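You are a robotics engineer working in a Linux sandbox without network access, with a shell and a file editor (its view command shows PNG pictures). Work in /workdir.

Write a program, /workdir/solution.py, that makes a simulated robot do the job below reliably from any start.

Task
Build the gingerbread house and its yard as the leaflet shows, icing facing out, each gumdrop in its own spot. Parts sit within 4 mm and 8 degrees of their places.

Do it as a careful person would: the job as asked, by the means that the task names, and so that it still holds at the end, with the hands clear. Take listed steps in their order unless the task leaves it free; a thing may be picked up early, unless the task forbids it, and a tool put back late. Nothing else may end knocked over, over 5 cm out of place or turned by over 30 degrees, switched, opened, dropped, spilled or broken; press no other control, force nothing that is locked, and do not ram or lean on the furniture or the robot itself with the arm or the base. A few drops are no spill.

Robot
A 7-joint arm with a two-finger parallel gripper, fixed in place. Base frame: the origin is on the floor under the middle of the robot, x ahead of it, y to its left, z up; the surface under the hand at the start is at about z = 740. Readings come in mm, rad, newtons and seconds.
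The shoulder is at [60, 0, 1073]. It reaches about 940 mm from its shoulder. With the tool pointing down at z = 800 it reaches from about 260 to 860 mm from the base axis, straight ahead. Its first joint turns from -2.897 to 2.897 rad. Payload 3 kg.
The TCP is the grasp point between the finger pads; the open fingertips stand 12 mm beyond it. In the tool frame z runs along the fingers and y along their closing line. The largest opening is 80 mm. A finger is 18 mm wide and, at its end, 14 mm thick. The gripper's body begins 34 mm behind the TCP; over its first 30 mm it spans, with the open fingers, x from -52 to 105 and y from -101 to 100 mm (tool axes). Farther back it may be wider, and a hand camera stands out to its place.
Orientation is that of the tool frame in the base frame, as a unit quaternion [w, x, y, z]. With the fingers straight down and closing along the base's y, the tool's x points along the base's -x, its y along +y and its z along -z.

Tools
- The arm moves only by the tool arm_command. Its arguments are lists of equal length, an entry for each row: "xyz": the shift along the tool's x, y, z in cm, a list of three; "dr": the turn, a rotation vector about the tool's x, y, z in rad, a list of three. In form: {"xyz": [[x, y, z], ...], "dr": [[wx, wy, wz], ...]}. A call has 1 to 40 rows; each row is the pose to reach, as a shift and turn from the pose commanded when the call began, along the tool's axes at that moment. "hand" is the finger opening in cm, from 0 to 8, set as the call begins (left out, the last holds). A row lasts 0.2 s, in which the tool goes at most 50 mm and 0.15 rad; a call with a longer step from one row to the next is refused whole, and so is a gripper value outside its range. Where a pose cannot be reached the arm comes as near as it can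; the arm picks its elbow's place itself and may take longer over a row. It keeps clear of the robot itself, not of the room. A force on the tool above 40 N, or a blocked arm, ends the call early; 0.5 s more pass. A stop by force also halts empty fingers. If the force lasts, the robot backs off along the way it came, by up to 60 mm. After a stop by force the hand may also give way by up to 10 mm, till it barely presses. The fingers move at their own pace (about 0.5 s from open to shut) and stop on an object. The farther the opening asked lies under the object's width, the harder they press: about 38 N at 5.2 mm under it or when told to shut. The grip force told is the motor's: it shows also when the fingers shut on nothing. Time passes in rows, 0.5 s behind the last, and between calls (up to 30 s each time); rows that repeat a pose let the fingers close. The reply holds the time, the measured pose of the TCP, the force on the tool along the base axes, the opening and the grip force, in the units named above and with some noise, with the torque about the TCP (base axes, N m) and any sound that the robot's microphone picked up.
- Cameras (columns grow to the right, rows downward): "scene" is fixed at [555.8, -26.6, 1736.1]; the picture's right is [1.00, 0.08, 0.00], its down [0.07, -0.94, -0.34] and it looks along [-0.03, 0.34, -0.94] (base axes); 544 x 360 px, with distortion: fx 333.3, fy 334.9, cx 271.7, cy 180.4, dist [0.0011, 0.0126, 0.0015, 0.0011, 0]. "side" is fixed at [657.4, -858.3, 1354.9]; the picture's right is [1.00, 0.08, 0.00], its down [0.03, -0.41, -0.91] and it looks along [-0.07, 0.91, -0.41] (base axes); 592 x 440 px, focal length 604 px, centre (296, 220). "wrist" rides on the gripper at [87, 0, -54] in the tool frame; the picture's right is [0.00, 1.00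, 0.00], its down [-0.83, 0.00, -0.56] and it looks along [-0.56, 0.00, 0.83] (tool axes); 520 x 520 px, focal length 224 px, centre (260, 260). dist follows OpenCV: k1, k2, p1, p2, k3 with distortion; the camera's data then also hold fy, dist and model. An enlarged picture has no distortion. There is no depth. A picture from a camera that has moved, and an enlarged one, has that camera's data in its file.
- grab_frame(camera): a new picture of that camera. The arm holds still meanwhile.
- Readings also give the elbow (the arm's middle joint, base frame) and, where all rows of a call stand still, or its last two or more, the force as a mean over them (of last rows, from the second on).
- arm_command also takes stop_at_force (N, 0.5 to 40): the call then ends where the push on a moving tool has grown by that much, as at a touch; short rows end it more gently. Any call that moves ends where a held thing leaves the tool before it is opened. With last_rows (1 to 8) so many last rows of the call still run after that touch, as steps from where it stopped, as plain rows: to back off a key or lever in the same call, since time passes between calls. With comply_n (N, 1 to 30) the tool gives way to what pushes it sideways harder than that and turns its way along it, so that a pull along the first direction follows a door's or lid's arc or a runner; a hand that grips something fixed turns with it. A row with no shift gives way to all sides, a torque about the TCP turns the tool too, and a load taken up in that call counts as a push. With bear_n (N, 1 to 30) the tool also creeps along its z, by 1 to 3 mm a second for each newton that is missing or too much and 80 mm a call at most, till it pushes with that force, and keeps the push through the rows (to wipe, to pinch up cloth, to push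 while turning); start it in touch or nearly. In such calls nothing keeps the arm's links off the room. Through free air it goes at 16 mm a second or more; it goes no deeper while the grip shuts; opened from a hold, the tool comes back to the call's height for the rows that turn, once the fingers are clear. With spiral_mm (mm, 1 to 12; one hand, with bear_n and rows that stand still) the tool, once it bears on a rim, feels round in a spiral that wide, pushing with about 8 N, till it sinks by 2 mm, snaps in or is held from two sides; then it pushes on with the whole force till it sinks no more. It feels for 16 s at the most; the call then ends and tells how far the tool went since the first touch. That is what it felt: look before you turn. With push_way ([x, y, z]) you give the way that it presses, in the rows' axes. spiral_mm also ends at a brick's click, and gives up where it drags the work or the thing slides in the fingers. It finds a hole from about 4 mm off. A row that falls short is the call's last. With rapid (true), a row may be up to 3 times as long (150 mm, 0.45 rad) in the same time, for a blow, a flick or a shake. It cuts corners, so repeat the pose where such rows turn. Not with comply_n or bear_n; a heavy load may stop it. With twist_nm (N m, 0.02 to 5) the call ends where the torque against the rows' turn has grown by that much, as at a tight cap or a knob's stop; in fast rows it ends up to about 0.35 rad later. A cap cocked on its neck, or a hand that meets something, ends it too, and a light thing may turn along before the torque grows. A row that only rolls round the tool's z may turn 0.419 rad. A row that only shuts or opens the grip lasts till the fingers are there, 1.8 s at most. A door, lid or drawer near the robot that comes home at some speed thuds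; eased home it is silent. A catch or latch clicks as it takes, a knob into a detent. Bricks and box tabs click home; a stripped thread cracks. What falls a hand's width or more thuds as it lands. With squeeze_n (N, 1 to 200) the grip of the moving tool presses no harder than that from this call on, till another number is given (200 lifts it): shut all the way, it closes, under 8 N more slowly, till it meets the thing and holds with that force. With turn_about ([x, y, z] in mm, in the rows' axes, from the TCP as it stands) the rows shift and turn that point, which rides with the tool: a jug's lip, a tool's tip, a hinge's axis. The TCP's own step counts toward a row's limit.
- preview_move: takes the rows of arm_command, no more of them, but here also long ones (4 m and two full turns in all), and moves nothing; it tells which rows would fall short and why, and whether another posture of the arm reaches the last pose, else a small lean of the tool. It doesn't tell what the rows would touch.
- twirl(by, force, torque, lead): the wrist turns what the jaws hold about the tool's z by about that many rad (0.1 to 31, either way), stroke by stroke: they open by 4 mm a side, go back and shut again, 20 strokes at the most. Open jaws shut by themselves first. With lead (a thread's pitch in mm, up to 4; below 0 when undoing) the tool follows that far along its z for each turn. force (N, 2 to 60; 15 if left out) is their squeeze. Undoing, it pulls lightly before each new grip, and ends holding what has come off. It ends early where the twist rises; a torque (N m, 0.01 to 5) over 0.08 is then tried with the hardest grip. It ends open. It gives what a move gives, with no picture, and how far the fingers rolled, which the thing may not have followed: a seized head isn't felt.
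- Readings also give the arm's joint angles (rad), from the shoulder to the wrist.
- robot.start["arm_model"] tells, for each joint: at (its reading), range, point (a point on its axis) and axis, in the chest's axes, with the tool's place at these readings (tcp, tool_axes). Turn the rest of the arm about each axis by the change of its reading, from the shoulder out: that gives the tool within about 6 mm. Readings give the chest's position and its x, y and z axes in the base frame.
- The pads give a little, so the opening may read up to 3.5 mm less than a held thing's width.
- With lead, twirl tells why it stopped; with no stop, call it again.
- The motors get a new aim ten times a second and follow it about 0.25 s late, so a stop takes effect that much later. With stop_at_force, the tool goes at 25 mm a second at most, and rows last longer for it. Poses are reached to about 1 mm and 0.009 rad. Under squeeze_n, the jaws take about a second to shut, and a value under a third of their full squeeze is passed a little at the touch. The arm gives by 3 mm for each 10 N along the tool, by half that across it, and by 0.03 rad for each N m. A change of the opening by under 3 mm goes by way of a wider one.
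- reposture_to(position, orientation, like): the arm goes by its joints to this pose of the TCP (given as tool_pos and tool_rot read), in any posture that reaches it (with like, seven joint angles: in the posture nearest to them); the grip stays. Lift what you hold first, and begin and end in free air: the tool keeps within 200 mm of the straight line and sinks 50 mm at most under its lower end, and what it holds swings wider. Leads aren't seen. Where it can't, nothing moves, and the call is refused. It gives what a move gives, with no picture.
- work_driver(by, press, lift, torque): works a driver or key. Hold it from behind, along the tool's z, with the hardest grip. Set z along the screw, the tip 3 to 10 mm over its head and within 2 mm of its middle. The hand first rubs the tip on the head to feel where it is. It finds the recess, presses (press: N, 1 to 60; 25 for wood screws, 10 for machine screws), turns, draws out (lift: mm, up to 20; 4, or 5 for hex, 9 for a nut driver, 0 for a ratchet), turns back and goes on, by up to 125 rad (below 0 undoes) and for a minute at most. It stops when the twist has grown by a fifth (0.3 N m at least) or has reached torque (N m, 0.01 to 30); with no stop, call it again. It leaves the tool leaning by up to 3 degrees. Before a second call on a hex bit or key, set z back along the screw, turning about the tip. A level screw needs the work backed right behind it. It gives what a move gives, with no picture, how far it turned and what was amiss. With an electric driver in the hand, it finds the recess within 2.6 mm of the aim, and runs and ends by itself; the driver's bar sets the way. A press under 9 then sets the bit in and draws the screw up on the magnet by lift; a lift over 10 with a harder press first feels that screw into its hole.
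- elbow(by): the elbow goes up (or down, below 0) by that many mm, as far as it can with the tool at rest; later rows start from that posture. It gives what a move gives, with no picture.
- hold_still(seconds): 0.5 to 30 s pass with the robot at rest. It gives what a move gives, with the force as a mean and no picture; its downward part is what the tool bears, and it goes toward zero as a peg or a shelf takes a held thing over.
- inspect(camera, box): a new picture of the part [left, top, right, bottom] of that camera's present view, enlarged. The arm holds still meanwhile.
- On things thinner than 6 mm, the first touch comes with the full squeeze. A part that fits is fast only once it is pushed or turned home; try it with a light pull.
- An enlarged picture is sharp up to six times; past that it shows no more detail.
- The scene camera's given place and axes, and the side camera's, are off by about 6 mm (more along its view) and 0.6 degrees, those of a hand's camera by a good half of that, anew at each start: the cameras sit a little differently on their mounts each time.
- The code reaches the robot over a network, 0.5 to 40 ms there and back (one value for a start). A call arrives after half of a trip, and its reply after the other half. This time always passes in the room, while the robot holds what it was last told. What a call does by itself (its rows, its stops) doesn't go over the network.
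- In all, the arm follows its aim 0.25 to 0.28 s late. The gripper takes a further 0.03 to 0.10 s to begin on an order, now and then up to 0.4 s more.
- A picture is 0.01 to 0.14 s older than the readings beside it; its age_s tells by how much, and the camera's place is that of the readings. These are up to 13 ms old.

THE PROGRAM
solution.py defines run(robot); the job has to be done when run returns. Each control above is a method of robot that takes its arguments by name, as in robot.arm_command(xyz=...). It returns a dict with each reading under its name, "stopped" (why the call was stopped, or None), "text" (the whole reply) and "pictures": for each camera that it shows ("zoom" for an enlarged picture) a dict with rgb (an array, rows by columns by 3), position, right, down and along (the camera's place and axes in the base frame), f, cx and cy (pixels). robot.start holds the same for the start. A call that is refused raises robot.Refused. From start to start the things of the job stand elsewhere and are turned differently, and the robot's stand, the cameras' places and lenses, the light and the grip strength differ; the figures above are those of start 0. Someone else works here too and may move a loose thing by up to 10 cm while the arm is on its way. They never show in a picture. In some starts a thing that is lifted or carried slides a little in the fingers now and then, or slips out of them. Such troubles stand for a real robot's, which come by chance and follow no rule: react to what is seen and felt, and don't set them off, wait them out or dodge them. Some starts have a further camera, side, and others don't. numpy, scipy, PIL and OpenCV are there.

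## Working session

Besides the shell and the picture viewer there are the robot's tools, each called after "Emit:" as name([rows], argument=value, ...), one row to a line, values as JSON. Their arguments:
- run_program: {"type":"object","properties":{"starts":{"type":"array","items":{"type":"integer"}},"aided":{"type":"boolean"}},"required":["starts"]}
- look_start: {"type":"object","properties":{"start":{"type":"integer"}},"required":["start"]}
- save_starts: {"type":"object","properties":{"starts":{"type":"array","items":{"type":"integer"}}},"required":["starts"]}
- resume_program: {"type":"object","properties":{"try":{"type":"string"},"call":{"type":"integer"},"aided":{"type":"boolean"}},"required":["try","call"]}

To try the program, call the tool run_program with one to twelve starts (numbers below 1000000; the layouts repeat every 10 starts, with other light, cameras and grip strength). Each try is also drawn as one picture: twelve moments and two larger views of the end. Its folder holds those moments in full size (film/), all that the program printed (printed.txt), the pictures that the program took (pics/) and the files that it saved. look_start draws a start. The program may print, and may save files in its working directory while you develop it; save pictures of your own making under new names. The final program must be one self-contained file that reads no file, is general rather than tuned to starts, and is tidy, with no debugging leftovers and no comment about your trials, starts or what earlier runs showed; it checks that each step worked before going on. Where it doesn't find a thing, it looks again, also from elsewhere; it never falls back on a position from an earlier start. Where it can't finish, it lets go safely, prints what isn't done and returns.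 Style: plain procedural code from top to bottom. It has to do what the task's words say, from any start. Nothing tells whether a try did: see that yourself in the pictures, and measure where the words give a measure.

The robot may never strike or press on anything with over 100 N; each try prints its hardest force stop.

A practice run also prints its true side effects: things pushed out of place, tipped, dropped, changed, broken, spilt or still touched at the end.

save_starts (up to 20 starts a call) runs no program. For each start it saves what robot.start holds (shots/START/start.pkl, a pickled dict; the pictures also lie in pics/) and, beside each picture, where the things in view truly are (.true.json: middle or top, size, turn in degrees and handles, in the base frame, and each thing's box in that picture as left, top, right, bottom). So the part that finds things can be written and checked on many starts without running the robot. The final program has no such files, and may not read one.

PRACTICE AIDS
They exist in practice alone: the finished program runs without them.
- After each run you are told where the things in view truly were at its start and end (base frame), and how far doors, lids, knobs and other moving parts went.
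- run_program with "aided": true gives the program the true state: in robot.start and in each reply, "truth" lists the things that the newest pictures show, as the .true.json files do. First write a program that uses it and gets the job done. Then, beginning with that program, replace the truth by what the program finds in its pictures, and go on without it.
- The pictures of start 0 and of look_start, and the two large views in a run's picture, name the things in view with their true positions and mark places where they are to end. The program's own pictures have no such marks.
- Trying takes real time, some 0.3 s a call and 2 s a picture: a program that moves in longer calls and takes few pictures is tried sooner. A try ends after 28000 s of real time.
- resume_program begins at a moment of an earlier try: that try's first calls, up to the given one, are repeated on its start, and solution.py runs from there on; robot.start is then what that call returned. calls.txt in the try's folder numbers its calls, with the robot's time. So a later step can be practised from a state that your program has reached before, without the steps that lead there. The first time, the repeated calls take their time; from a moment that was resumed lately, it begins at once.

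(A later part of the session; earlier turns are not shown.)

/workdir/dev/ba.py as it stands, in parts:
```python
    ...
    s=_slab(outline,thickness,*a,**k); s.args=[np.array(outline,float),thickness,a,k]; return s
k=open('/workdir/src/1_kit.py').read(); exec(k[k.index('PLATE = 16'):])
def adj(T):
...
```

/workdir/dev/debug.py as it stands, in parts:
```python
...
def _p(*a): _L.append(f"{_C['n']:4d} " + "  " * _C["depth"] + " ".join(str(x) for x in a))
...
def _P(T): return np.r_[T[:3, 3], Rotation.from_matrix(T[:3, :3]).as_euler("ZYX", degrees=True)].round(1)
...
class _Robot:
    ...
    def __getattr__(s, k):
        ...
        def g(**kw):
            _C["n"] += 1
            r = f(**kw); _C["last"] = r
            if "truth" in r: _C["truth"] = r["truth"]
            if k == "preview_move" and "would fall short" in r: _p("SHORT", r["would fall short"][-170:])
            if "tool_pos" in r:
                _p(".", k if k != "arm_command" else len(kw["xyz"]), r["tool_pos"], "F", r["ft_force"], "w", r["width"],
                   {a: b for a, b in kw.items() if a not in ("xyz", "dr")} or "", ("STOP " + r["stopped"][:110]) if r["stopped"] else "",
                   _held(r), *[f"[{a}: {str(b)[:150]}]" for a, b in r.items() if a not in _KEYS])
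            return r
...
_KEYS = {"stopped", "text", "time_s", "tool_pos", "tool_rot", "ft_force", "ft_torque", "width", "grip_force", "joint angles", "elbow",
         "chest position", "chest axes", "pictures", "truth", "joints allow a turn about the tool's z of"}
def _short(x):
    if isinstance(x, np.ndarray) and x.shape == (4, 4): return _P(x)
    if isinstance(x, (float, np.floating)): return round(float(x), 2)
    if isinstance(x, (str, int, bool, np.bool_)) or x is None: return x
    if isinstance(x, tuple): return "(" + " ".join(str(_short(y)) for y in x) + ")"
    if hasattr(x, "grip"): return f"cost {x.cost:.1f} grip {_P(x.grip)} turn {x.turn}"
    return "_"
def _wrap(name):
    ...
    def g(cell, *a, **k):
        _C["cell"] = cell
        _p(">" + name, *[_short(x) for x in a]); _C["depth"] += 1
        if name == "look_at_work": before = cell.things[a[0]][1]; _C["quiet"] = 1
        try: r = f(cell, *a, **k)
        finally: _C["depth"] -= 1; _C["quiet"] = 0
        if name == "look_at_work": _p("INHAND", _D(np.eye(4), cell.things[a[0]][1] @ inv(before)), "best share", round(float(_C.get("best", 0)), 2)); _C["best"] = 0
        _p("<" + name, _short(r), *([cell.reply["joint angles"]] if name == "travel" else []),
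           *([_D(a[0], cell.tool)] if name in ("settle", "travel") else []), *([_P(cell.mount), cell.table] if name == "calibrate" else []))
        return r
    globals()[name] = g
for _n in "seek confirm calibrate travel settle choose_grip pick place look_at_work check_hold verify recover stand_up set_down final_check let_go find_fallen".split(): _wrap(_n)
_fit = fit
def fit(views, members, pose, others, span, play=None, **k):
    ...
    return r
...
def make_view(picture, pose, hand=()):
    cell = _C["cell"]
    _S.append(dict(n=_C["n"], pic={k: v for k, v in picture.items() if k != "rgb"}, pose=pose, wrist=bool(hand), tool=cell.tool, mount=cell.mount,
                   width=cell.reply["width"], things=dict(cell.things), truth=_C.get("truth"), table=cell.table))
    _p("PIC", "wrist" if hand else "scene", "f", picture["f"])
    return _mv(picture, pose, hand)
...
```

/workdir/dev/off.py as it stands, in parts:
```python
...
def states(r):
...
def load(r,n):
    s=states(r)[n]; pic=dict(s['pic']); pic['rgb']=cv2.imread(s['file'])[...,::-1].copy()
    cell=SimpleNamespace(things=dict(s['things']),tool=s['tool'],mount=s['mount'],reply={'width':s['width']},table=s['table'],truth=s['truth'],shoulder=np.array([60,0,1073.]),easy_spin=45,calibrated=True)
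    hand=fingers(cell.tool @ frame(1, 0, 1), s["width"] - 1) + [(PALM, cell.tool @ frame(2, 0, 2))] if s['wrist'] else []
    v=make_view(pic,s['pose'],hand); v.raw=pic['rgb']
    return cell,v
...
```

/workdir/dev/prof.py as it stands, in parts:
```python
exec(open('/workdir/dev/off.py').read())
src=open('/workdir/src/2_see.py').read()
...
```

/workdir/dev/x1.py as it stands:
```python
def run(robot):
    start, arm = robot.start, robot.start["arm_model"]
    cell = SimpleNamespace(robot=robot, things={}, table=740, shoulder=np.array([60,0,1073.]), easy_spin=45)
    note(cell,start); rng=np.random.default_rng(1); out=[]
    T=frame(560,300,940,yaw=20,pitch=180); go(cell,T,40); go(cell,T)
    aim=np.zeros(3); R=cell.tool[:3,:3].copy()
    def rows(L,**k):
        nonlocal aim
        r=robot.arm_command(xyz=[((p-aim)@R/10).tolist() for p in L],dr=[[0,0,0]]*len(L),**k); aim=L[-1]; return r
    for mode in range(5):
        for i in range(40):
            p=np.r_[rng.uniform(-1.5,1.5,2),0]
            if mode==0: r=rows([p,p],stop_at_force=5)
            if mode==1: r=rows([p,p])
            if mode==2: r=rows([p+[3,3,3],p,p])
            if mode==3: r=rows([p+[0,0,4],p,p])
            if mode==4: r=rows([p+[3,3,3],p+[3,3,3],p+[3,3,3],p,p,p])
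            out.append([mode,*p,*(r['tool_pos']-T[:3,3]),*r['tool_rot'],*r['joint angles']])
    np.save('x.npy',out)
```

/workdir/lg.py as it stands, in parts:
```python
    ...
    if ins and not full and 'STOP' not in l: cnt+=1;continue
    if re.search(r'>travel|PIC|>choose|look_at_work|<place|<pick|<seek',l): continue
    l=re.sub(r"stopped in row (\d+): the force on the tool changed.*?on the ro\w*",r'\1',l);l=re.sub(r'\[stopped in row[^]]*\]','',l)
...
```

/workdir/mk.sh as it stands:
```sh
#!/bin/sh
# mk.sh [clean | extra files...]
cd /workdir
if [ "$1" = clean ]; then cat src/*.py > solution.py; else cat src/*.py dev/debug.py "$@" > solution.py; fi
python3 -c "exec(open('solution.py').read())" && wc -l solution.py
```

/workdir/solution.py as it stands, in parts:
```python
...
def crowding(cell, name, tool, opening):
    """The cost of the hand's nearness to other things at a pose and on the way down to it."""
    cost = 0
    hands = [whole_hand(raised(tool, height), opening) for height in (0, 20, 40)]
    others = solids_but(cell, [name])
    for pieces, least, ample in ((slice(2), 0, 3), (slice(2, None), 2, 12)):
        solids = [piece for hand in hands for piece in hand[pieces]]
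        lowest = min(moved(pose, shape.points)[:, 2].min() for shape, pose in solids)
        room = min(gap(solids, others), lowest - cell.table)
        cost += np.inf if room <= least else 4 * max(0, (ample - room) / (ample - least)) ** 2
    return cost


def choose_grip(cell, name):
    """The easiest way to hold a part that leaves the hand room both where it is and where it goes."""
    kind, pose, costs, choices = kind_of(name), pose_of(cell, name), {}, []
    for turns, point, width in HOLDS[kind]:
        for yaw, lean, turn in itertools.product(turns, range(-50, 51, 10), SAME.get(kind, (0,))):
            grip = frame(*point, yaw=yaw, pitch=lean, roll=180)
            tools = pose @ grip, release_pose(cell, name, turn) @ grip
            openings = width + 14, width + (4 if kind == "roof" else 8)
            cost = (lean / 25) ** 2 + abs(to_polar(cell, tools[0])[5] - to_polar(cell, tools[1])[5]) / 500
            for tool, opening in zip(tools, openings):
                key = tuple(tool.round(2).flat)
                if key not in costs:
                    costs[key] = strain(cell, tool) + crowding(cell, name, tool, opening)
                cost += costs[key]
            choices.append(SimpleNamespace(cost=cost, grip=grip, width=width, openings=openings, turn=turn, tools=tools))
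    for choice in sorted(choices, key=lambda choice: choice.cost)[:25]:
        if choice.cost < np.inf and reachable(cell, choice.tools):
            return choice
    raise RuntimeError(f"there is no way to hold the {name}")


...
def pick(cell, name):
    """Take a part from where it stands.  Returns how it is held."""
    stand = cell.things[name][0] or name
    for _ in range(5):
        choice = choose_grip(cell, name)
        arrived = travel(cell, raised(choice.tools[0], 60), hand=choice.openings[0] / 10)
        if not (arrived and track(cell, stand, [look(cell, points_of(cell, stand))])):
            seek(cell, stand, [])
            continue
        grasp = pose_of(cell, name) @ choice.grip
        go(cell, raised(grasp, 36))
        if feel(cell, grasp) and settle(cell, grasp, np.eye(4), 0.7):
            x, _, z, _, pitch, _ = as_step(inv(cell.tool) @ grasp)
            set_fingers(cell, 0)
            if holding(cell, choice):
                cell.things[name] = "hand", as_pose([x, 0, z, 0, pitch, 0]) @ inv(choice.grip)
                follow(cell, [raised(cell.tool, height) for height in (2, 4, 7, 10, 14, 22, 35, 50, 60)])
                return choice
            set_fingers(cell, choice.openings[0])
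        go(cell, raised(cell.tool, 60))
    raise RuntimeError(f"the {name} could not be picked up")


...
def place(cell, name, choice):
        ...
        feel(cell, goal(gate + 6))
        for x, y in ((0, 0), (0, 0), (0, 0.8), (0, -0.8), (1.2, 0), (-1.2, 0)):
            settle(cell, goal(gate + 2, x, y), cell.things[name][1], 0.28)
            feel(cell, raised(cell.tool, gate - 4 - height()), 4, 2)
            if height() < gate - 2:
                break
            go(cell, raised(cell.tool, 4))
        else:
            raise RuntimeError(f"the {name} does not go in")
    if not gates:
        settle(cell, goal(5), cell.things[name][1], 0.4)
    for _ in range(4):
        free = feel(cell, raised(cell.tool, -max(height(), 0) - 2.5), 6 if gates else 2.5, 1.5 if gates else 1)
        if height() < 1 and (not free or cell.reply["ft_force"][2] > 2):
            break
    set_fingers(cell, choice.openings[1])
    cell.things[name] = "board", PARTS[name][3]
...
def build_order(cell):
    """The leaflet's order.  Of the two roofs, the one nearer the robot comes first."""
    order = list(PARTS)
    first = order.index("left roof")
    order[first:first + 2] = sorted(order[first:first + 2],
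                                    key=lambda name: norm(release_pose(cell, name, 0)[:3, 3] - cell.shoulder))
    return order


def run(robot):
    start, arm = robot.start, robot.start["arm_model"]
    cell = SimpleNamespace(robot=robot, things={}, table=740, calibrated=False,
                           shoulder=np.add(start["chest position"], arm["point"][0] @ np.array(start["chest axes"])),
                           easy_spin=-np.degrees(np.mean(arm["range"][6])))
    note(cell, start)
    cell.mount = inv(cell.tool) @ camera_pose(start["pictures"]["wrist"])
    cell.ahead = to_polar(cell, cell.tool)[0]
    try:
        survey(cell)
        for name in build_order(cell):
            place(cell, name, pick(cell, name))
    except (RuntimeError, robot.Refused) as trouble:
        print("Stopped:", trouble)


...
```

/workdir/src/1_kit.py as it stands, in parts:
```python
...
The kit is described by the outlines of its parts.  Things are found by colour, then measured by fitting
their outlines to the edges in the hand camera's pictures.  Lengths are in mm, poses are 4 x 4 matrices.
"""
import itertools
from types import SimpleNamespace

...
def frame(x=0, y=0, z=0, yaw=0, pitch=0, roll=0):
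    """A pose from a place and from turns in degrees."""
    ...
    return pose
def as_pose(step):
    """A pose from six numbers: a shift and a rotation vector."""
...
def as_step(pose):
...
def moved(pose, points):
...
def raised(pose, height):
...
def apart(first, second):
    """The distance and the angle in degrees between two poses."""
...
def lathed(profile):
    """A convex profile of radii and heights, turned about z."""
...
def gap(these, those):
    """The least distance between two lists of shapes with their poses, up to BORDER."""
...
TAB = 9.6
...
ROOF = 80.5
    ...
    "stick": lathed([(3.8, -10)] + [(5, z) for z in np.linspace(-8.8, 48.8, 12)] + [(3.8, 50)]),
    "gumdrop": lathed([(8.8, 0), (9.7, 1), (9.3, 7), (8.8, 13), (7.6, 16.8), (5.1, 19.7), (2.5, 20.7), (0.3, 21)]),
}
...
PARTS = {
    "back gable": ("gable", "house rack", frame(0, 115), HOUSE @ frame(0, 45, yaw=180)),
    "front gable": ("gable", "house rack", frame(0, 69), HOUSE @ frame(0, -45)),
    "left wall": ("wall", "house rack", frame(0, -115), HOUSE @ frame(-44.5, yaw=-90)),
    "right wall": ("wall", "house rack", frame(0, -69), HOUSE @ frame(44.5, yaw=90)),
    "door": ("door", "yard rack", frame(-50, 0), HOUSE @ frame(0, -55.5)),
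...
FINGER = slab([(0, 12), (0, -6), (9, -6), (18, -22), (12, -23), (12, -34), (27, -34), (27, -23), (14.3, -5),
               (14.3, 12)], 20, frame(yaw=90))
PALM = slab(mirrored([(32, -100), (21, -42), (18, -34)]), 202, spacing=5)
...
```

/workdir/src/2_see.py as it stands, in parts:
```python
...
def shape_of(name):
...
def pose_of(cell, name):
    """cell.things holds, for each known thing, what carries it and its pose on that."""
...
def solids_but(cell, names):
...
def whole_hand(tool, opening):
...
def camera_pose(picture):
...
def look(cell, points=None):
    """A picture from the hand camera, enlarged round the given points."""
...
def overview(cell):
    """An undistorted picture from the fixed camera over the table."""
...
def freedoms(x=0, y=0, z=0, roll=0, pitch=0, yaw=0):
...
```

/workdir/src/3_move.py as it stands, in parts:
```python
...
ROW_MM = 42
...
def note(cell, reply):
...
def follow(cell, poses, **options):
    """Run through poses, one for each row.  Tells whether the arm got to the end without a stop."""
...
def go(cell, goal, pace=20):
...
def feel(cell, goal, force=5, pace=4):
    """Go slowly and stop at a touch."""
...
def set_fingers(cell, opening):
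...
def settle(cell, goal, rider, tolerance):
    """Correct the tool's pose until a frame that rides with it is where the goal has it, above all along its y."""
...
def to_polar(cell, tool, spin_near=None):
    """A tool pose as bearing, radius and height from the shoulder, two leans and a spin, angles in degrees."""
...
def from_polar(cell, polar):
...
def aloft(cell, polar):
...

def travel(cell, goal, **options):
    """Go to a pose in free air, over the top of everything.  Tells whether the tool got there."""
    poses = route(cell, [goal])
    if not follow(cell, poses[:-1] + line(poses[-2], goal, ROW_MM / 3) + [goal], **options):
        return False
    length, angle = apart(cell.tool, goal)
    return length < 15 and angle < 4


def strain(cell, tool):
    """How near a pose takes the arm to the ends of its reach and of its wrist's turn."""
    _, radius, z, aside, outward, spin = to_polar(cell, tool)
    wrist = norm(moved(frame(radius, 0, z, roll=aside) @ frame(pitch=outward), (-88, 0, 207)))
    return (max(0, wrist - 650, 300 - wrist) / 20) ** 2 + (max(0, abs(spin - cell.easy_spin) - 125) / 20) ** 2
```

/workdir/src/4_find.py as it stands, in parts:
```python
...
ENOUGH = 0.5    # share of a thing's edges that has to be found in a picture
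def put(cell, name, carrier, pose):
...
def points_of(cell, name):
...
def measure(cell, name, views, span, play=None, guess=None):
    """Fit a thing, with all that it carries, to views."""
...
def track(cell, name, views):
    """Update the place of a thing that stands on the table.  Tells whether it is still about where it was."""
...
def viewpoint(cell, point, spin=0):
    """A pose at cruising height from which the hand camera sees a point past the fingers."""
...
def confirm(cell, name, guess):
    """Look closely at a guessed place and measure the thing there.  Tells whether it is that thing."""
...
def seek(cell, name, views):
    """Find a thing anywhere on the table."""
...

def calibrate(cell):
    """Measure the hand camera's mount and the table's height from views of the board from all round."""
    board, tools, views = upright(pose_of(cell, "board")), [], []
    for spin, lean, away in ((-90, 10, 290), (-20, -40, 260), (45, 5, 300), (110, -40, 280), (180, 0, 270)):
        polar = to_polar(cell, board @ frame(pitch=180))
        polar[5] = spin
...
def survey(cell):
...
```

```bash
cd /workdir && grep -ohE "\[[a-z][a-z ']+:" runs/013_*/log.txt | sort | uniq -c; grep -h -iE "sound|heard|click|thud" runs/013_*/log.txt | head; python3 lg.py 13.0 226 322 | cut -c1-140
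```

```text
    144 [mean force:
226 fit board 10 [0.09 -0.44 -0.14] share 0.77 
226 fit gumdrop 1 [-0.3 -0.78 0.44 -0.34 -0.44 0.28] share 0.91 
226 >pick left roof
227 <choose_grip cost 0.1 grip [0. 0. 80.5 0. 0. 180. ] turn 0
228 . 21 [398.5 505.8 887.5] F [0.5 0.3 0.2] w 21.1 {h2.1}
229 fit house rack 3 [-0.19 -0.04 -0.12] share 0.81 
230 . 3 [397.6 505.3 862.7] F [-0.3 0.5 0.4] w 21.1
231 . 10 [398.0 505.2 827.7] F [-0.3 -0.1 -0.9] w 21.1 {s5}
231 <settle True [0.37 0.25 -0.64 -0.09 0.4 -0.09] n=0
232 . 3 [398.0 505.2 827.7] F [-1.2 -0.1 -1.0] w 5.9 {h0.0} 
233 . 9 [397.4 505.3 887.0] F [-0.6 -1.0 -1.2] w 5.9 T[0.2 -0.3 -0.1] 0
233 >place left roof 
234 . 26 [527.9 305.8 902.1] F [-0.1 -0.3 -0.5] w 5.9 T[-0.4 0. -0.2] 45
235 fit roof 1 [0.37 -0.13 -0.01 0.09 0.08 0.1 ] share 0.86 
236 fit board 10 [0.05 -1.01 -0.17] share 0.68 
236 INHAND [0.37 -0.13 -0.01 0.09 0.08 0.1 ] best share 0.87
237 <settle True [-0.58 0.35 -0.13 0.1 0.2 -0.14] n=1
238 . 9 [527.6 305.8 862.6] F [0.0 -0.4 0.8] w 5.9 {s2.5} STOP 9 T[-0.3 -0.2 -1. ] 45 
239 . 3 [527.6 305.8 862.6] F [0.0 0.2 0.4] w 11.0 {h1.1} T[-0.3 -0.2 -1. ] 45 
240 . 11 [542.5 291.1 883.7] F [-0.1 -0.1 -0.4] w 11.0
241 . 6 [542.3 291.2 933.8] F [0.1 0.2 0.8] w 11.0
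242 fit board 11 [-0.22 0.22 0.01] share 0.7 
242 fit roof 1 [0.03 0.7 -1.09 0.3 -0.39 -0.24] share 0.67 
242 >pick right roof
243 <choose_grip cost 1.2 grip [0. 0. 80.5 180. 0. 180. ] turn 0
244 . 26 [368.1 471.0 887.3] F [0.2 0.6 0.2] w 21.2 {h2.1}
245 fit house rack 2 [0.4 0.01 0.07] share 0.86 
246 . 3 [366.5 471.0 862.8] F [0.2 -0.9 0.5] w 21.2
247 . 10 [367.0 471.3 828.0] F [0.4 0.0 0.1] w 21.2 {s5}
247 <settle True [0.37 -0.2 -0.94 0.32 -0.12 -0.02] n=0
248 . 3 [367.0 471.3 828.0] F [0.1 0.4 0.1] w 6.1 {h0.0} 
249 . 9 [367.6 471.7 887.2] F [0.0 0.1 -0.2] w 6.1 T[-0.3 0.8 -0. ] 0
249 >place right roof 
250 . 23 [539.6 291.8 914.6] F [-0.2 -0.6 0.1] w 6.1 T[-0.6 0.1 -0.7] 31
251 fit roof 1 [0.23 -0.22 -0.18 -0.46 0.1 0.1 ] share 0.88 
252 fit board 11 [-0.35 0.52 0.22] share 0.68 
252 INHAND [0.23 -0.22 -0.18 -0.46 0.1 0.1 ] best share 0.89
256 <settle True [-1.06 -0.23 0.32 -0.27 0.4 0.1 ] n=4
257 . 9 [542.3 293.2 874.6] F [-0.3 -0.1 0.4] w 6.1 {s2.5} STOP 8 T[-0.8 0.5 -0.8] 32 
258 . 3 [541.3 292.1 874.5] F [-0.4 0.3 -0.5] w 11.1 {h1.1} T[-0.1 1.1 -0.3] 34 
259 . 12 [530.2 304.4 900.4] F [-0.1 0.0 -0.2] w 11.1
260 . 6 [530.1 303.8 950.3] F [0.6 -0.2 0.0] w 11.1
261 fit board 12 [0.17 0.35 -0.09] share 0.73 
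261 fit roof 1 [-0.4 0.41 -0.88 0.45 -0.2 -0.08] share 0.84 
261 >pick chimney
262 <choose_grip cost 0.0 grip [0. 0. 32. 180. 0. 180.] turn 180
263 . 23 [652.6 -41.7 832.1] F [0.1 -0.5 -0.1] w 36.2 {h3.6}
264 fit chimney 1 [-0.49 -0.18 -0.26] share 0.88 
265 . 3 [651.3 -42.6 808.5] F [0.0 0.6 -1.0] w 36.2
266 . 10 [650.9 -42.3 772.5] F [0.5 0.0 0.1] w 36.2 {s5}
266 <settle True [-0.08 0.39 0.06 0.09 0.07 -0.19] n=0
267 . 3 [650.9 -42.3 772.5] F [0.2 -1.1 -0.3] w 21.9 {h0.0} 
268 . 9 [651.6 -41.9 833.0] F [-0.1 0.0 0.1] w 21.9 T[1. -0.2 -0.4] 0
268 >place chimney 
269 . 21 [531.1 304.7 929.0] F [0.2 -0.4 0.0] w 21.9 T[1. 0.5 -0.4] 0
270 fit chimney 1 [-0.14 -0.1 0. -0.21 -0.09 -0.07] share 0.9 
271 fit board 12 [0.62 -0.23 0. ] share 0.71 
271 INHAND [-0.14 -0.1 0. -0.21 -0.09 -0.07] best share 0.94
272 <settle True [-0.22 -0.33 -0.1 -0.36 -0.22 0.18] n=1
273 . 9 [530.7 303.8 889.4] F [0.9 -0.1 0.4] w 21.9 {s2.5} STOP 8 T[0.5 0.4 -0.8] 0 
274 . 3 [530.4 304.8 889.5] F [0.5 1.2 -1.0] w 30.1 {h3.0} T[-0.4 0.9 -0.9] 0 
275 . 7 [530.3 303.8 939.7] F [-0.1 0.0 0.2] w 30.1
276 fit board 13 [-0. 0.01 -0. ] share 0.75 
276 fit chimney 1 [-0.24 0.27 -0.68 -0.05 -0.38 0.07] share 0.83 
276 >pick forked tree
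277 <choose_grip cost 6.5 grip [0. 0. 56. 0. -30. 180.] turn 180
278 . 17 [821.9 257.8 873.3] F [0.8 -1.6 -0.4] w 20.4 {h2.1}
279 fit yard rack 7 [-0.48 0.49 -0.14] share 0.69 
280 . 3 [823.5 258.9 848.3] F [-0.4 -0.3 -0.5] w 20.4
281 . 10 [823.0 260.1 812.4] F [0.3 0.2 0.5] w 20.4 {s5}
282 <settle True [0.05 -0.19 0.56 0.22 -0.03 0.04] n=1
283 . 3 [823.2 258.7 812.1] F [0.3 0.6 0.5] w 6.5 {h0.0} 
284 . 9 [822.8 258.1 872.1] F [-0.1 -1.3 -0.3] w 6.5 T[0.5 -0. -0.5] 0
284 >place forked tree 
285 . 37 [587.9 195.8 848.1] F [0.2 0.1 -0.1] w 6.5 T[0.4 -0.4 -0.5] 0
286 fit forked tree 1 [0.33 -0.19 -0.27 -0.44 0.09 0.06] share 0.73 
287 fit board 13 [0.01 0.08 0.05] share 0.76 
287 INHAND [0.33 -0.19 -0.27 -0.44 0.09 0.06] best share 0.78
288 . 7 [588.6 195.6 826.7] F [0.1 0.2 0.6] w 6.5 {s5} T[0.8 -0. -0.5] 0
293 <settle True [-0.38 0.19 0.58 -0.09 0.11 0.09] n=5
294 . 4 [588.4 195.5 817.5] F [-0.1 0.4 0.4] w 6.5 {s4} T[0. 0.5 -0.3] 0
295 . 7 [588.3 195.5 812.0] F [0.6 0.3 0.6] w 6.5 {s6} STOP 7 T[-0. 0.4 -0.8] 0 
296 . 3 [588.3 195.5 812.0] F [-0.4 0.7 0.3] w 14.6 {h1.5} T[-0. 0.4 -0.8] 0 
297 . 6 [588.0 195.2 861.8] F [-0.2 -0.7 -0.5] w 14.6
298 fit board 14 [-0.3 0.18 -0.03] share 0.75 
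298 fit forked tree 1 [0.43 0.06 0.06 0.03 -0.48 -0.19] share 0.87 
298 >pick pointed tree
299 <choose_grip cost 16.8 grip [0. 0. 80. 180. 40. 180.] turn 180
300 . 19 [881.4 189.2 886.8] F [0.5 0.3 0.2] w 20.6 {h2.1}
301 fit yard rack 6 [-0.15 -0.02 -0.16] share 0.84 
302 . 3 [880.2 190.0 862.2] F [0.4 0.4 0.0] w 20.6
303 . 10 [879.9 189.1 827.1] F [0.3 0.3 0.3] w 20.6 {s5}
303 <settle True [-0.39 -0.6 -0.37 -0.09 -0.23 0.31] n=0
304 . 3 [879.9 189.1 827.2] F [-0.3 -1.1 0.6] w 6.5 {h0.0} 
305 . 9 [880.1 189.2 885.8] F [-0.6 0.4 -0.6] w 6.5 T[0.8 0.4 -0.1] 0
305 >place pointed tree 
306 . 29 [589.0 194.9 928.2] F [0.4 -0.3 -0.5] w 6.5 T[1. 0.5 -0.5] 1
307 fit pointed tree 1 [-0.11 -0.17 0.09 -0.5 0.04 -0.04] share 0.82 
308 fit board 14 [-0.3 -0.8 -0.2] share 0.57 
308 INHAND [-0.8 -0.18 0.51 -0.5 1.17 -0.01] best share 0.91
309 . 7 [586.0 194.1 906.4] F [-0.3 -0.3 -0.2] w 6.5 {s5} T[0.4 0.4 -0.9] 2
311 <settle True [0.77 -0.18 0.06 -0.09 -0.05 0.07] n=2
312 . 4 [586.1 194.1 897.6] F [0.0 -0.2 0.3] w 6.5 {s4} T[0.4 0.1 -0.1] 1
313 . 6 [586.6 194.6 878.7] F [0.3 0.4 -0.8] w 6.5 {s5} T[1.1 0.1 -0.2] 1
314 <settle True [-0.66 -0.17 -0.28 -0.09 -0.05 0.07] n=1
315 . 5 [585.6 194.5 868.7] F [0.4 0.3 -1.0] w 6.5 {s4} T[1.1 0.2 -0.2] 1
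316 . 24 [586.7 194.2 837.8] F [-0.7 -0.5 -0.2] w 6.5 {s6} STOP 23's line as far along as the tool got]
317 . 3 [586.7 194.2 837.8] F [0.4 -0.4 0.5] w 15.2 {h1.5} T[0.6 -0.3 -1.3] 0 
318 . 7 [586.7 194.2 886.7] F [0.0 -0.4 0.1] w 15.2
319 fit board 15 [0.17 0.08 0.11] share 0.69 
319 fit pointed tree 1 [-0.14 -0.02 -1.19 -0.43 -1.83 0.03] share 0.81 
319 >pick left stick
320 <choose_grip cost 1.8 grip [0. 0. 42. -120. 30. -180.] turn 30
321 . 20 [808.9 181.5 859.3] F [0.2 -0.2 0.0] w 24.4 {h2.4}
322 fit yard rack 5 [0.09 -0. 0.38] share 0.73 
```

```bash
cd /workdir && cp -r src /tmp/src13 && python3 - <<'EOF'
import re
s=open('src/1_kit.py').read()
s=s.replace('lathed([(8.8, 0), (9.7, 1), (9.3, 7), (8.8, 13), (7.6, 16.8), (5.1, 19.7), (2.5, 20.7), (0.3, 21)])','lathed([(8.6, 0), (9.7, 1.1), (9.4, 7), (8.9, 13), (7.7, 17), (5.2, 19.8), (2.5, 20.8), (0.3, 21)])')
s=s.replace('''               (14.3, 12)], 20, frame(yaw=90))''','''               (14.3, 12)], 18.5, frame(yaw=90))''')
open('src/1_kit.py','w').write(s)

s=open('src/3_move.py').read()
s=s.replace('''def travel(cell, goal, **options):
    """Go to a pose in free air, over the top of everything.  Tells whether the tool got there."""
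''','''def raise_elbow(cell):
    """If the elbow has swung aside, rise to cruising height and bring it back over the arm."""
    if abs(cell.reply["joint angles"][2]) > 0.7:
        polar = aloft(cell, to_polar(cell, cell.tool))
        goal = from_polar(cell, polar)
        go(cell, goal, ROW_MM)
        with contextlib.suppress(cell.robot.Refused):
            note(cell, cell.robot.reposture_to(
                position=goal[:3, 3].tolist(),
                orientation=np.roll(Rotation.from_matrix(goal[:3, :3]).as_quat(), 1).tolist(),
                like=np.radians([polar[0], 10, 0, 115, 0, 55, -polar[5]]).tolist()))


def travel(cell, goal, **options):
    """Go to a pose in free air, over the top of everything.  Tells whether the tool got there."""
    raise_elbow(cell)
''')
s=s.replace('''    return (max(0, wrist - 650''','''    if wrist > 718:
        return np.inf
    return (max(0, wrist - 650''')
open('src/3_move.py','w').write(s)
s=open('src/1_kit.py').read()
s=s.replace('import itertools\n','import contextlib\nimport itertools\n')
open('src/1_kit.py','w').write(s)

s=open('src/4_find.py').read()
s=s.replace('''def calibrate(cell):''','''def seek_again(cell, name):
    if not confirm(cell, name, pose_of(cell, name)):
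        seek(cell, name, [])


def calibrate(cell):''')
open('src/4_find.py','w').write(s)
EOF
cat > src/5_build.py <<'EOF'


# ---------------------------------------------------------------- choosing a grip

FACES, EDGES, ANY = (0, 180), (90, 270), range(0, 360, 30)

# kind: ways to hold it, the best first, each with the hand's turns, the grasp point and the width there
HOLDS = {
    "gable": [(FACES, (0, 0, 80), 7)],
    "wall": [(FACES, (0, 0, 43), 7)],
    "door": [(EDGES, (0, y, 20), 30) for y in (-7, -9)],
    "gumdrop": [(ANY, (0, 0, z), 18.5) for z in (19, 21.5)],
    "roof": [(FACES, (0, 0, ROOF - 4), 7)],
    "chimney": [(FACES, (0, 0, 32), 22), (EDGES, (0, 0, 30), 32)],
    "forked tree": [(FACES, (0, 0, 48), 7)],
    "pointed tree": [(FACES, (0, 0, z), 7) for z in (78, 80)],
    "stick": [(ANY, (0, 0, 38), 10)],
    "fence": [(FACES, (0, 0, 19), 7), (EDGES, (0, 0, 17), 60)],
}
# kind: the turns about its upright axis under which it looks the same
SAME = {"gumdrop": ANY, "stick": ANY, "chimney": FACES, "fence": FACES, "forked tree": FACES, "pointed tree": FACES}
CLEARING = frame(95, -55)   # a stretch of the board that stays empty


def kind_of(name):
    return PARTS[name][0]


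def spots_for(cell, name):
    """Where a part may be let go: at its place, or else where it can stand to be gripped anew.
    The second roof is let go steeper than it will lie, to leave room for a finger at the ridge."""
    kind, rack, slot, place = PARTS[name]
    if kind == "roof" and "roof" in map(kind_of, cell.done):
        place = place @ frame(0, 3.5, 1.5, roll=15) @ frame(y=-3.5)
    spots = [SimpleNamespace(carrier="board", at=place @ frame(yaw=turn), final=True) for turn in SAME.get(kind, (0,))]
    carrier, rest = (rack, slot) if rack else ("board", CLEARING)
    if cell.things[name][0] != carrier:
        spots += [SimpleNamespace(carrier=carrier, at=rest @ frame(yaw=turn), final=False)
                  for turn in SAME.get(kind, FACES)]
    return spots


def crowding(cell, name, tool, opening):
    """The cost of the hand's nearness to other things at a pose and on the way down to it."""
    cost = 0
    hands = [whole_hand(raised(tool, height), opening) for height in (0, 20, 40)]
    others = solids_but(cell, [name])
    for pieces, least, ample in ((slice(2), 0.2, 2.5), (slice(2, None), 2, 12)):
        solids = [piece for hand in hands for piece in hand[pieces]]
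        lowest = min(moved(pose, shape.points)[:, 2].min() for shape, pose in solids)
        room = min(gap(solids, others), lowest - cell.table)
        if room <= least:
            return np.inf
        cost += 4 * max(0, (ample - room) / (ample - least)) ** 2
    return cost


def effort(cell, name, tool, opening, known):
    key = opening, *tool.round(2).flat
    if key not in known:
        known[key] = strain(cell, tool)
        if known[key] < 50:
            known[key] += crowding(cell, name, tool, opening)
        else:
            known[key] = np.inf
    return known[key]


def plans_for(cell, name, grip, width, known):
    """The ways to set a part down that is held with a grip, which is the tool's pose in the part's axes."""
    release = width + (4 if kind_of(name) == "roof" else 8)
    for spot in spots_for(cell, name):
        tool = pose_of(cell, spot.carrier) @ spot.at @ grip
        yield SimpleNamespace(**vars(spot), name=name, grip=grip, width=width, release=release, tools=[tool],
                              cost=effort(cell, name, tool, release, known) + (0 if spot.final else 100))


def cheapest(cell, plans):
    """The best plan that the arm can carry out."""
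    raise_elbow(cell)
    plans = sorted((plan for plan in plans if plan.cost < np.inf), key=lambda plan: plan.cost)
    for plan in [plan for plan in plans if plan.final][:20] + [plan for plan in plans if not plan.final][:20]:
        if reachable(cell, plan.tools):
            return plan
    raise RuntimeError("the hand has no room or no reach")


def choose_grip(cell, name):
    """The easiest way to hold a part that leaves the hand room both where it is and where it goes."""
    known, plans = {}, []
    for rank, (turns, point, width) in enumerate(HOLDS[kind_of(name)]):
        for yaw, lean in itertools.product(turns, range(-50, 51, 10)):
            grip = frame(*point, yaw=yaw, pitch=lean, roll=180)
            tool = pose_of(cell, name) @ grip
            cost = 2 * rank + (lean / 25) ** 2 + effort(cell, name, tool, width + 14, known)
            for plan in plans_for(cell, name, grip, width, known) if cost < np.inf else ():
                plan.cost += cost + abs(to_polar(cell, tool)[5] - to_polar(cell, plan.tools[0])[5]) / 500
                plan.tools.insert(0, tool)
                plans.append(plan)
    return cheapest(cell, plans)


# ---------------------------------------------------------------- picking and placing

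# kind: the height over its spot at which it arrives, and those at which it has to enter something narrow
HOVER = {"door": 135, "wall": 110, "pointed tree": 100}
GATES = {"gumdrop": (5,), "roof": (), "chimney": (), "pointed tree": (64, 36)}


def holding(cell, plan):
    return abs(cell.reply["width"] - plan.width + 1) < 2 + plan.width / 8


def pick(cell, name):
    """Take a part from where it stands.  Returns the plan for it."""
    stand = cell.things[name][0] or name
    for _ in range(5):
        plan = choose_grip(cell, name)
        arrived = travel(cell, raised(plan.tools[0], 60), hand=(plan.width + 14) / 10)
        if not (arrived and track(cell, stand, [look(cell, points_of(cell, stand))])):
            seek_again(cell, stand)
            continue
        grasp = pose_of(cell, name) @ plan.grip
        go(cell, raised(grasp, 42))
        if feel(cell, grasp) and settle(cell, grasp, np.eye(4), 0.7):
            x, _, z, _, pitch, _ = as_step(inv(cell.tool) @ grasp)
            set_fingers(cell, 0)
            if holding(cell, plan):
                cell.things[name] = "hand", as_pose([x, 0, z, 0, pitch, 0]) @ inv(plan.grip)
                follow(cell, [raised(cell.tool, height) for height in (2, 4, 7, 10, 14, 22, 35, 50, 60)])
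                return plan
            set_fingers(cell, plan.width + 14)
        go(cell, raised(cell.tool, 60))
    raise RuntimeError(f"the {name} could not be picked up")


def measure_held(cell, name, view):
    """Measure the part in the hand, which may have slid or turned between the pads.  Tells whether it was seen."""
    members, others = [(shape_of(name), cell.things[name][1])], solids_but(cell, [name])
    best, best_share = fit([view], members, cell.tool, others, freedoms(), freedoms(0.2, 0.3, 0.2, 0.2, 0.1, 0.3))
    bar = best_share + 0.04
    for slides in (itertools.product((0, -4, 4), (0, -4, 4, 8), (0, -4, 4)),
                   itertools.product(range(-8, 9, 4), range(0, 17, 4), range(-30, 31, 5))):
        for x, z, pitch in slides:
            pose, share = fit([view], members, cell.tool @ frame(x, 0, z, pitch=pitch), others,
                              freedoms(2.5, 0, 2.5, pitch=2.5), freedoms(1, 0.3, 1, 0.2, 1, 0.3))
            merit = share - 0.025 * np.sqrt(norm(apart(cell.tool, pose)))
            if merit > bar:
                best, best_share, bar = pose, share, merit
        if best_share > 0.75:
            break
    if best_share > ENOUGH:
        put(cell, name, "hand", best @ members[0][1])
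    return best_share > ENOUGH


def look_at_work(cell, plan):
    """Measure the held part and what it is to be set on.  Tells whether the plan still suits them."""
    points = points_of(cell, plan.name)
    close = look(cell, np.vstack([points, points + 8 * cell.tool[:3, 2]]))
    seen = holding(cell, plan) and measure_held(cell, plan.name, close)
    plan.lost = not track(cell, plan.carrier, [close, look(cell, points_of(cell, plan.carrier))])
    shift, turn = apart(np.eye(4), cell.things[plan.name][1] @ plan.grip)
    return seen and not plan.lost and shift < 4 and turn < 4


def aim(cell, plan, height, x=0, y=0, yaw=0):
    """The tool's pose with the held part at a height over its spot."""
    spot = pose_of(cell, plan.carrier) @ plan.at @ frame(x, y, yaw=yaw)
    return raised(spot, height) @ inv(cell.things[plan.name][1])


def height_left(cell, plan):
    return pose_of(cell, plan.name)[2, 3] - (pose_of(cell, plan.carrier) @ plan.at)[2, 3]


def enter(cell, plan, gate, x, y):
    """Bring the held part over a narrow opening and a little way into it."""
    if feel(cell, aim(cell, plan, gate + 5, x, y)):
        if settle(cell, aim(cell, plan, gate + 2, x, y), cell.things[plan.name][1], 0.3):
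            feel(cell, raised(cell.tool, gate - 4.5 - height_left(cell, plan)), 5, 2)
            if gate - 3 < height_left(cell, plan) < gate - 0.6:
                feel(cell, raised(cell.tool, -5), 9, 1.5)
    return height_left(cell, plan) < gate - 3


def push_home(cell, plan, force):
    """Lower the held part until it bears on something."""
    for _ in range(3):
        free = feel(cell, raised(cell.tool, -max(height_left(cell, plan), 0) - 1.5 - 0.3 * force), force, 1.5)
        if height_left(cell, plan) < 1 and (not free or cell.reply["ft_force"][2] > 2):
            return


def seat(cell, plan):
    """Work the held part into its spot by feel.  Tells whether it sits there."""
    kind = kind_of(plan.name)
    gates = GATES.get(kind, (TAB,)) if plan.final else () if plan.carrier == "board" else (TAB,)
    if kind == "wall" and plan.final:
        settle(cell, aim(cell, plan, 78, yaw=18), cell.things[plan.name][1], 0.4)
        if not (feel(cell, aim(cell, plan, 40, yaw=18)) and feel(cell, aim(cell, plan, 40), 10)):
            return False
    feel(cell, aim(cell, plan, max(gates, default=8) + 12))
    if not look_at_work(cell, plan):
        return False
    for x, y in ((0, 0), (0, 0), (0, 0.8), (0, -0.8), (1.2, 0), (-1.2, 0)):
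        if not gates:
            settle(cell, aim(cell, plan, 5), cell.things[plan.name][1], 0.4)
        if all(enter(cell, plan, gate, x, y) for gate in gates):
            push_home(cell, plan, 7 if gates else 2.5)
        if abs(height_left(cell, plan)) < 1.6:
            return holding(cell, plan)
        if not look_at_work(cell, plan):
            return False
        if abs(height_left(cell, plan)) < 2.5:
            return True
        go(cell, raised(cell.tool, max(max(gates, default=0) + 6 - height_left(cell, plan), 4)), 4)
    return False


def place(cell, plan):
    """Carry the held part to a spot and let it go there.  Returns the plan followed, or None if the part fell."""
    name, kind = plan.name, kind_of(plan.name)
    hover = HOVER.get(kind, 45)
    for _ in range(6):
        if not holding(cell, plan):
            return None
        plan.lost = False
        if travel(cell, aim(cell, plan, hover, yaw=18 * (kind == "wall" and plan.final))):
            if look_at_work(cell, plan) and seat(cell, plan):
                break
            go(cell, raised(cell.tool, hover - height_left(cell, plan)), 6)
        if plan.lost:
            seek_again(cell, plan.carrier)
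        if holding(cell, plan):
            plan = cheapest(cell, plans_for(cell, name, inv(cell.things[name][1]), plan.width, {}))
    else:
        raise RuntimeError(f"the {name} does not go in")
    set_fingers(cell, plan.release)
    cell.things[name] = plan.carrier, PARTS[name][3] if plan.final else plan.at
    if kind == "roof":
        go(cell, cell.tool @ frame(z=-30), 3)
    go(cell, raised(cell.tool, 50), 10)
    return plan


def stands_right(cell, name, views):
    pose, share = measure(cell, name, views, freedoms(2, 2, roll=3), freedoms(1, 1, 0.5, 2, 1, 1))
    shift, turn = apart(pose_of(cell, name), pose)
    return share > ENOUGH and shift < 4 and turn < 8


def verify(cell, name):
    """Look, if need be from several sides, whether a part stands where it was let go."""
    carrier = cell.things[name][0]
    for spin in (None, 0, 90, 180, -90):
        if spin is not None:
            travel(cell, viewpoint(cell, pose_of(cell, name)[:3, 3], spin))
        views = [look(cell, points_of(cell, carrier))]
        if track(cell, carrier, views) and stands_right(cell, name, views):
            return True
    return False


def find_fallen(cell, name):
    for spin in (0, 90):
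        travel(cell, viewpoint(cell, cell.tool[:3, 3], spin), hand=8)
        look(cell), overview(cell)
    raise RuntimeError(f"the {name} fell")


def install(cell, name):
    for _ in range(6):
        plan = place(cell, pick(cell, name))
        if plan is None or not verify(cell, name):
            find_fallen(cell, name)
        elif plan.final:
            cell.done.append(name)
            return
    raise RuntimeError(f"the {name} could not be set in its place")


def build_order(cell):
    """The leaflet's order.  Of the two roofs, the one nearer the robot comes first."""
    order, robot = list(PARTS), moved(inv(pose_of(cell, "board")), cell.shoulder)
    first = order.index("left roof")
    order[first:first + 2] = sorted(order[first:first + 2], key=lambda name: norm(PARTS[name][3][:3, 3] - robot))
    return order


def run(robot):
    start, arm = robot.start, robot.start["arm_model"]
    cell = SimpleNamespace(robot=robot, things={}, done=[], table=740, calibrated=False,
                           shoulder=np.add(start["chest position"], arm["point"][0] @ np.array(start["chest axes"])),
                           easy_spin=-np.degrees(np.mean(arm["range"][6])))
    note(cell, start)
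    cell.mount = inv(cell.tool) @ camera_pose(start["pictures"]["wrist"])
    cell.ahead = to_polar(cell, cell.tool)[0]
    try:
        survey(cell)
        for name in build_order(cell):
            install(cell, name)
        travel(cell, viewpoint(cell, pose_of(cell, "board")[:3, 3]))
        look(cell, points_of(cell, "board"))
    except (RuntimeError, robot.Refused) as trouble:
        print("Stopped:", trouble, "after", len(cell.done))
EOF
python3 - <<'EOF'
s=open('/workdir/dev/debug.py').read()
s=s.replace('''f"cost {x.cost:.1f} grip {_P(x.grip)} turn {x.turn}"''','''f"{x.name} cost {x.cost:.1f} grip {_P(x.grip)} {x.carrier} {_P(x.at)[3]} {x.final}"''')
s=s.replace('name == "look_at_work"','name == "measure_held"').replace('look_at_work check_hold','measure_held seat seek_again')
s=s.replace('''_p(">" + name, *[_short(x) for x in a])''','''_p(">" + name, *[_short(x) for x in a if name != "seat"])''')
s=s.replace('''"best share", round(float(_C.get("best", 0)), 2))''','''"best share", round(float(_C.get("best", 0)), 2), "fits", nq)''').replace('''finally: _C["depth"] -= 1; _C["quiet"] = 0''','''finally: _C["depth"] -= 1; nq = _C.get("quiet"); _C["quiet"] = 0''')
s=s.replace('''width=cell.reply["width"], things''','''width=cell.reply["width"], done=list(cell.done), things''')
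open('/workdir/dev/debug.py','w').write(s)
s=open('/workdir/lg.py').read()
s=s.replace('look_at_work|','measure_held|>seat|>verify|<verify True|<seat True|')
open('/workdir/lg.py','w').write(s)
s=open('/workdir/dev/off.py').read()
s=s.replace("calibrated=True)","calibrated=True,done=s.get('done',[k for k,v in s['things'].items() if v[0]=='board']))")
open('/workdir/dev/off.py','w').write(s)
EOF
./mk.sh; cat > dev/plan.py <<'EOF'
exec(open('/workdir/dev/off.py').read())
reachable=lambda c,t: True
raise_elbow=lambda c: None
def P(T): return np.r_[T[:3, 3], Rotation.from_matrix(T[:3, :3]).as_euler("ZYX", degrees=True)].round(0)[:5]
for r in sys.argv[1:]:
    S=states(r); n=min(k for k in S if len(S[k]['things'])==22); n=sorted(S)[sorted(S).index(n)+1]; c,v=load(r,n); out=[]
    for nm in build_order(c):
        t=time.time()
        try: p=choose_grip(c,nm); out.append(f'{nm[:9]} {p.cost:.1f} {P(p.grip)[1:].astype(int)} {time.time()-t:.0f}s')
        except RuntimeError: out.append(nm+' NONE')
        c.things[nm]='board',PARTS[nm][3]; c.done.append(nm)
    print(r,' | '.join(out))
EOF
python3 dev/plan.py 13.0 13.2 13.3 13.4
```

```text
1204 solution.py
13.0 back gabl 0.4 [ 0 80  0  0] 1s | front gab 0.1 [ 0 80  0  0] 1s | left wall 1.4 [ 0 43  0  0] 0s | right wal 2.4 [  0  43 180   0] 0s | door 6.4 [ -9  20 -90  40] 1s | purple gu 4.4 [  0  22 -90 -20] 7s | green gum 2.3 [  0  22 -90 -10] 8s | yellow gu 2.6 [  0  22 180  10] 7s | red gumdr 0.7 [  0  19 -30   0] 8s | left roof 0.1 [ 0 76  0  0] 1s | right roo 1.1 [  0  76 180   0] 0s | chimney 0.0 [  0  32 180   0] 1s | forked tr 6.9 [  0  48   0 -30] 0s | pointed t 17.9 [  0  80 180  40] 0s | left stic 2.6 [   0   38 -120   40] 2s | right sti 2.6 [  0  38 -90  40] 2s | left fenc 2.2 [  0  17 -90   0] 1s | right fen 2.2 [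  0  17 -90  10] 1s
13.2 back gabl 0.9 [  0  80 180   0] 0s | front gab 0.2 [ 0 80  0  0] 0s | left wall 1.5 [ 0 43  0  0] 0s | right wal 1.3 [ 0 43  0  0] 0s | door 6.6 [ -9  20 -90  40] 1s | purple gu 16.5 [  0  22 -30 -20] 4s | green gum 16.5 [  0  22   0 -30] 2s | yellow gu 2.8 [  0  22 -90 -20] 8s | red gumdr 0.7 [  0  19 -90   0] 8s | right roo 0.4 [  0  76   0 -10] 0s | left roof 0.3 [ 0 76  0  0] 0s | chimney 0.1 [ 0 32  0  0] 2s | forked tr 1.8 [  0  48 180  30] 0s | pointed t 13.6 [  0  80 180  50] 0s | left stic 1.5 [  0  38   0 -30] 2s | right sti 2.0 [  0  38  30 -30] 1s | left fenc 2.4 [  0  17 -90   0] 1s | right fen 3.5 [  0  17 -90  20] 1s
13.3 back gabl 0.4 [ 0 80  0  0] 1s | front gab 0.1 [ 0 80  0  0] 1s | left wall 3.4 [ 0 43  0  0] 0s | right wal 1.7 [  0  43 180   0] 0s | door 15.7 [ -7  20  90 -20] 1s | purple gu 4.3 [   0   22 -120  -20] 5s | green gum 12.1 [  0  22 -60 -20] 2s | yellow gu 2.7 [  0  22 120  10] 8s | red gumdr 0.7 [  0  19 -30   0] 9s | left roof 0.1 [ 0 76  0  0] 1s | right roo 0.5 [  0  76 180   0] 0s | chimney 2.0 [  0  32 180  30] 1s | forked tr 0.0 [ 0 48  0  0] 1s | pointed t 1.6 [  0  78 180  10] 1s | left stic 2.7 [   0   38 -120   40] 2s | right sti 2.6 [  0  38 -90  40] 2s | left fenc 3.3 [  0  17 -90  10] 1s | right fen 2.2 [  0  17 -90  10] 1s
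13.4 back gabl 0.2 [ 0 80  0  0] 1s | front gab 2.1 [  0  80 180   0] 1s | left wall 5.7 [ 0 43  0  0] 0s | right wal 1.5 [ 0 43  0  0] 0s | door 6.5 [ -9  20 -90  40] 1s | purple gu 4.0 [   0   22 -150   10] 7s | green gum 2.4 [   0   22 -150   10] 8s | yellow gu 3.1 [   0   22 -120   10] 7s | red gumdr 2.4 [  0  22 180  10] 7s | left roof 0.1 [ 0 76  0  0] 1s | right roo 0.3 [ 0 76  0  0] 0s | chimney 0.1 [ 0 32  0  0] 1s | forked tr 0.3 [  0  48 180 -10] 1s | pointed t 1.5 [ 0 78  0 10] 1s | left stic 1.4 [  0  38 180 -30] 3s | right sti 1.4 [  0  38 180 -30] 3s | left fenc 2.4 [  0  17 -90  10] 1s | right fen 2.3 [  0  17 -90  10] 1s
```

```bash
cd /workdir && sed -i 's/for z in (19, 21.5)/for z in (19.5, 21.5)/; s/cost = 2 \* rank/cost = 3 * rank/' src/5_build.py && ./mk.sh
```

```text
1204 solution.py
```

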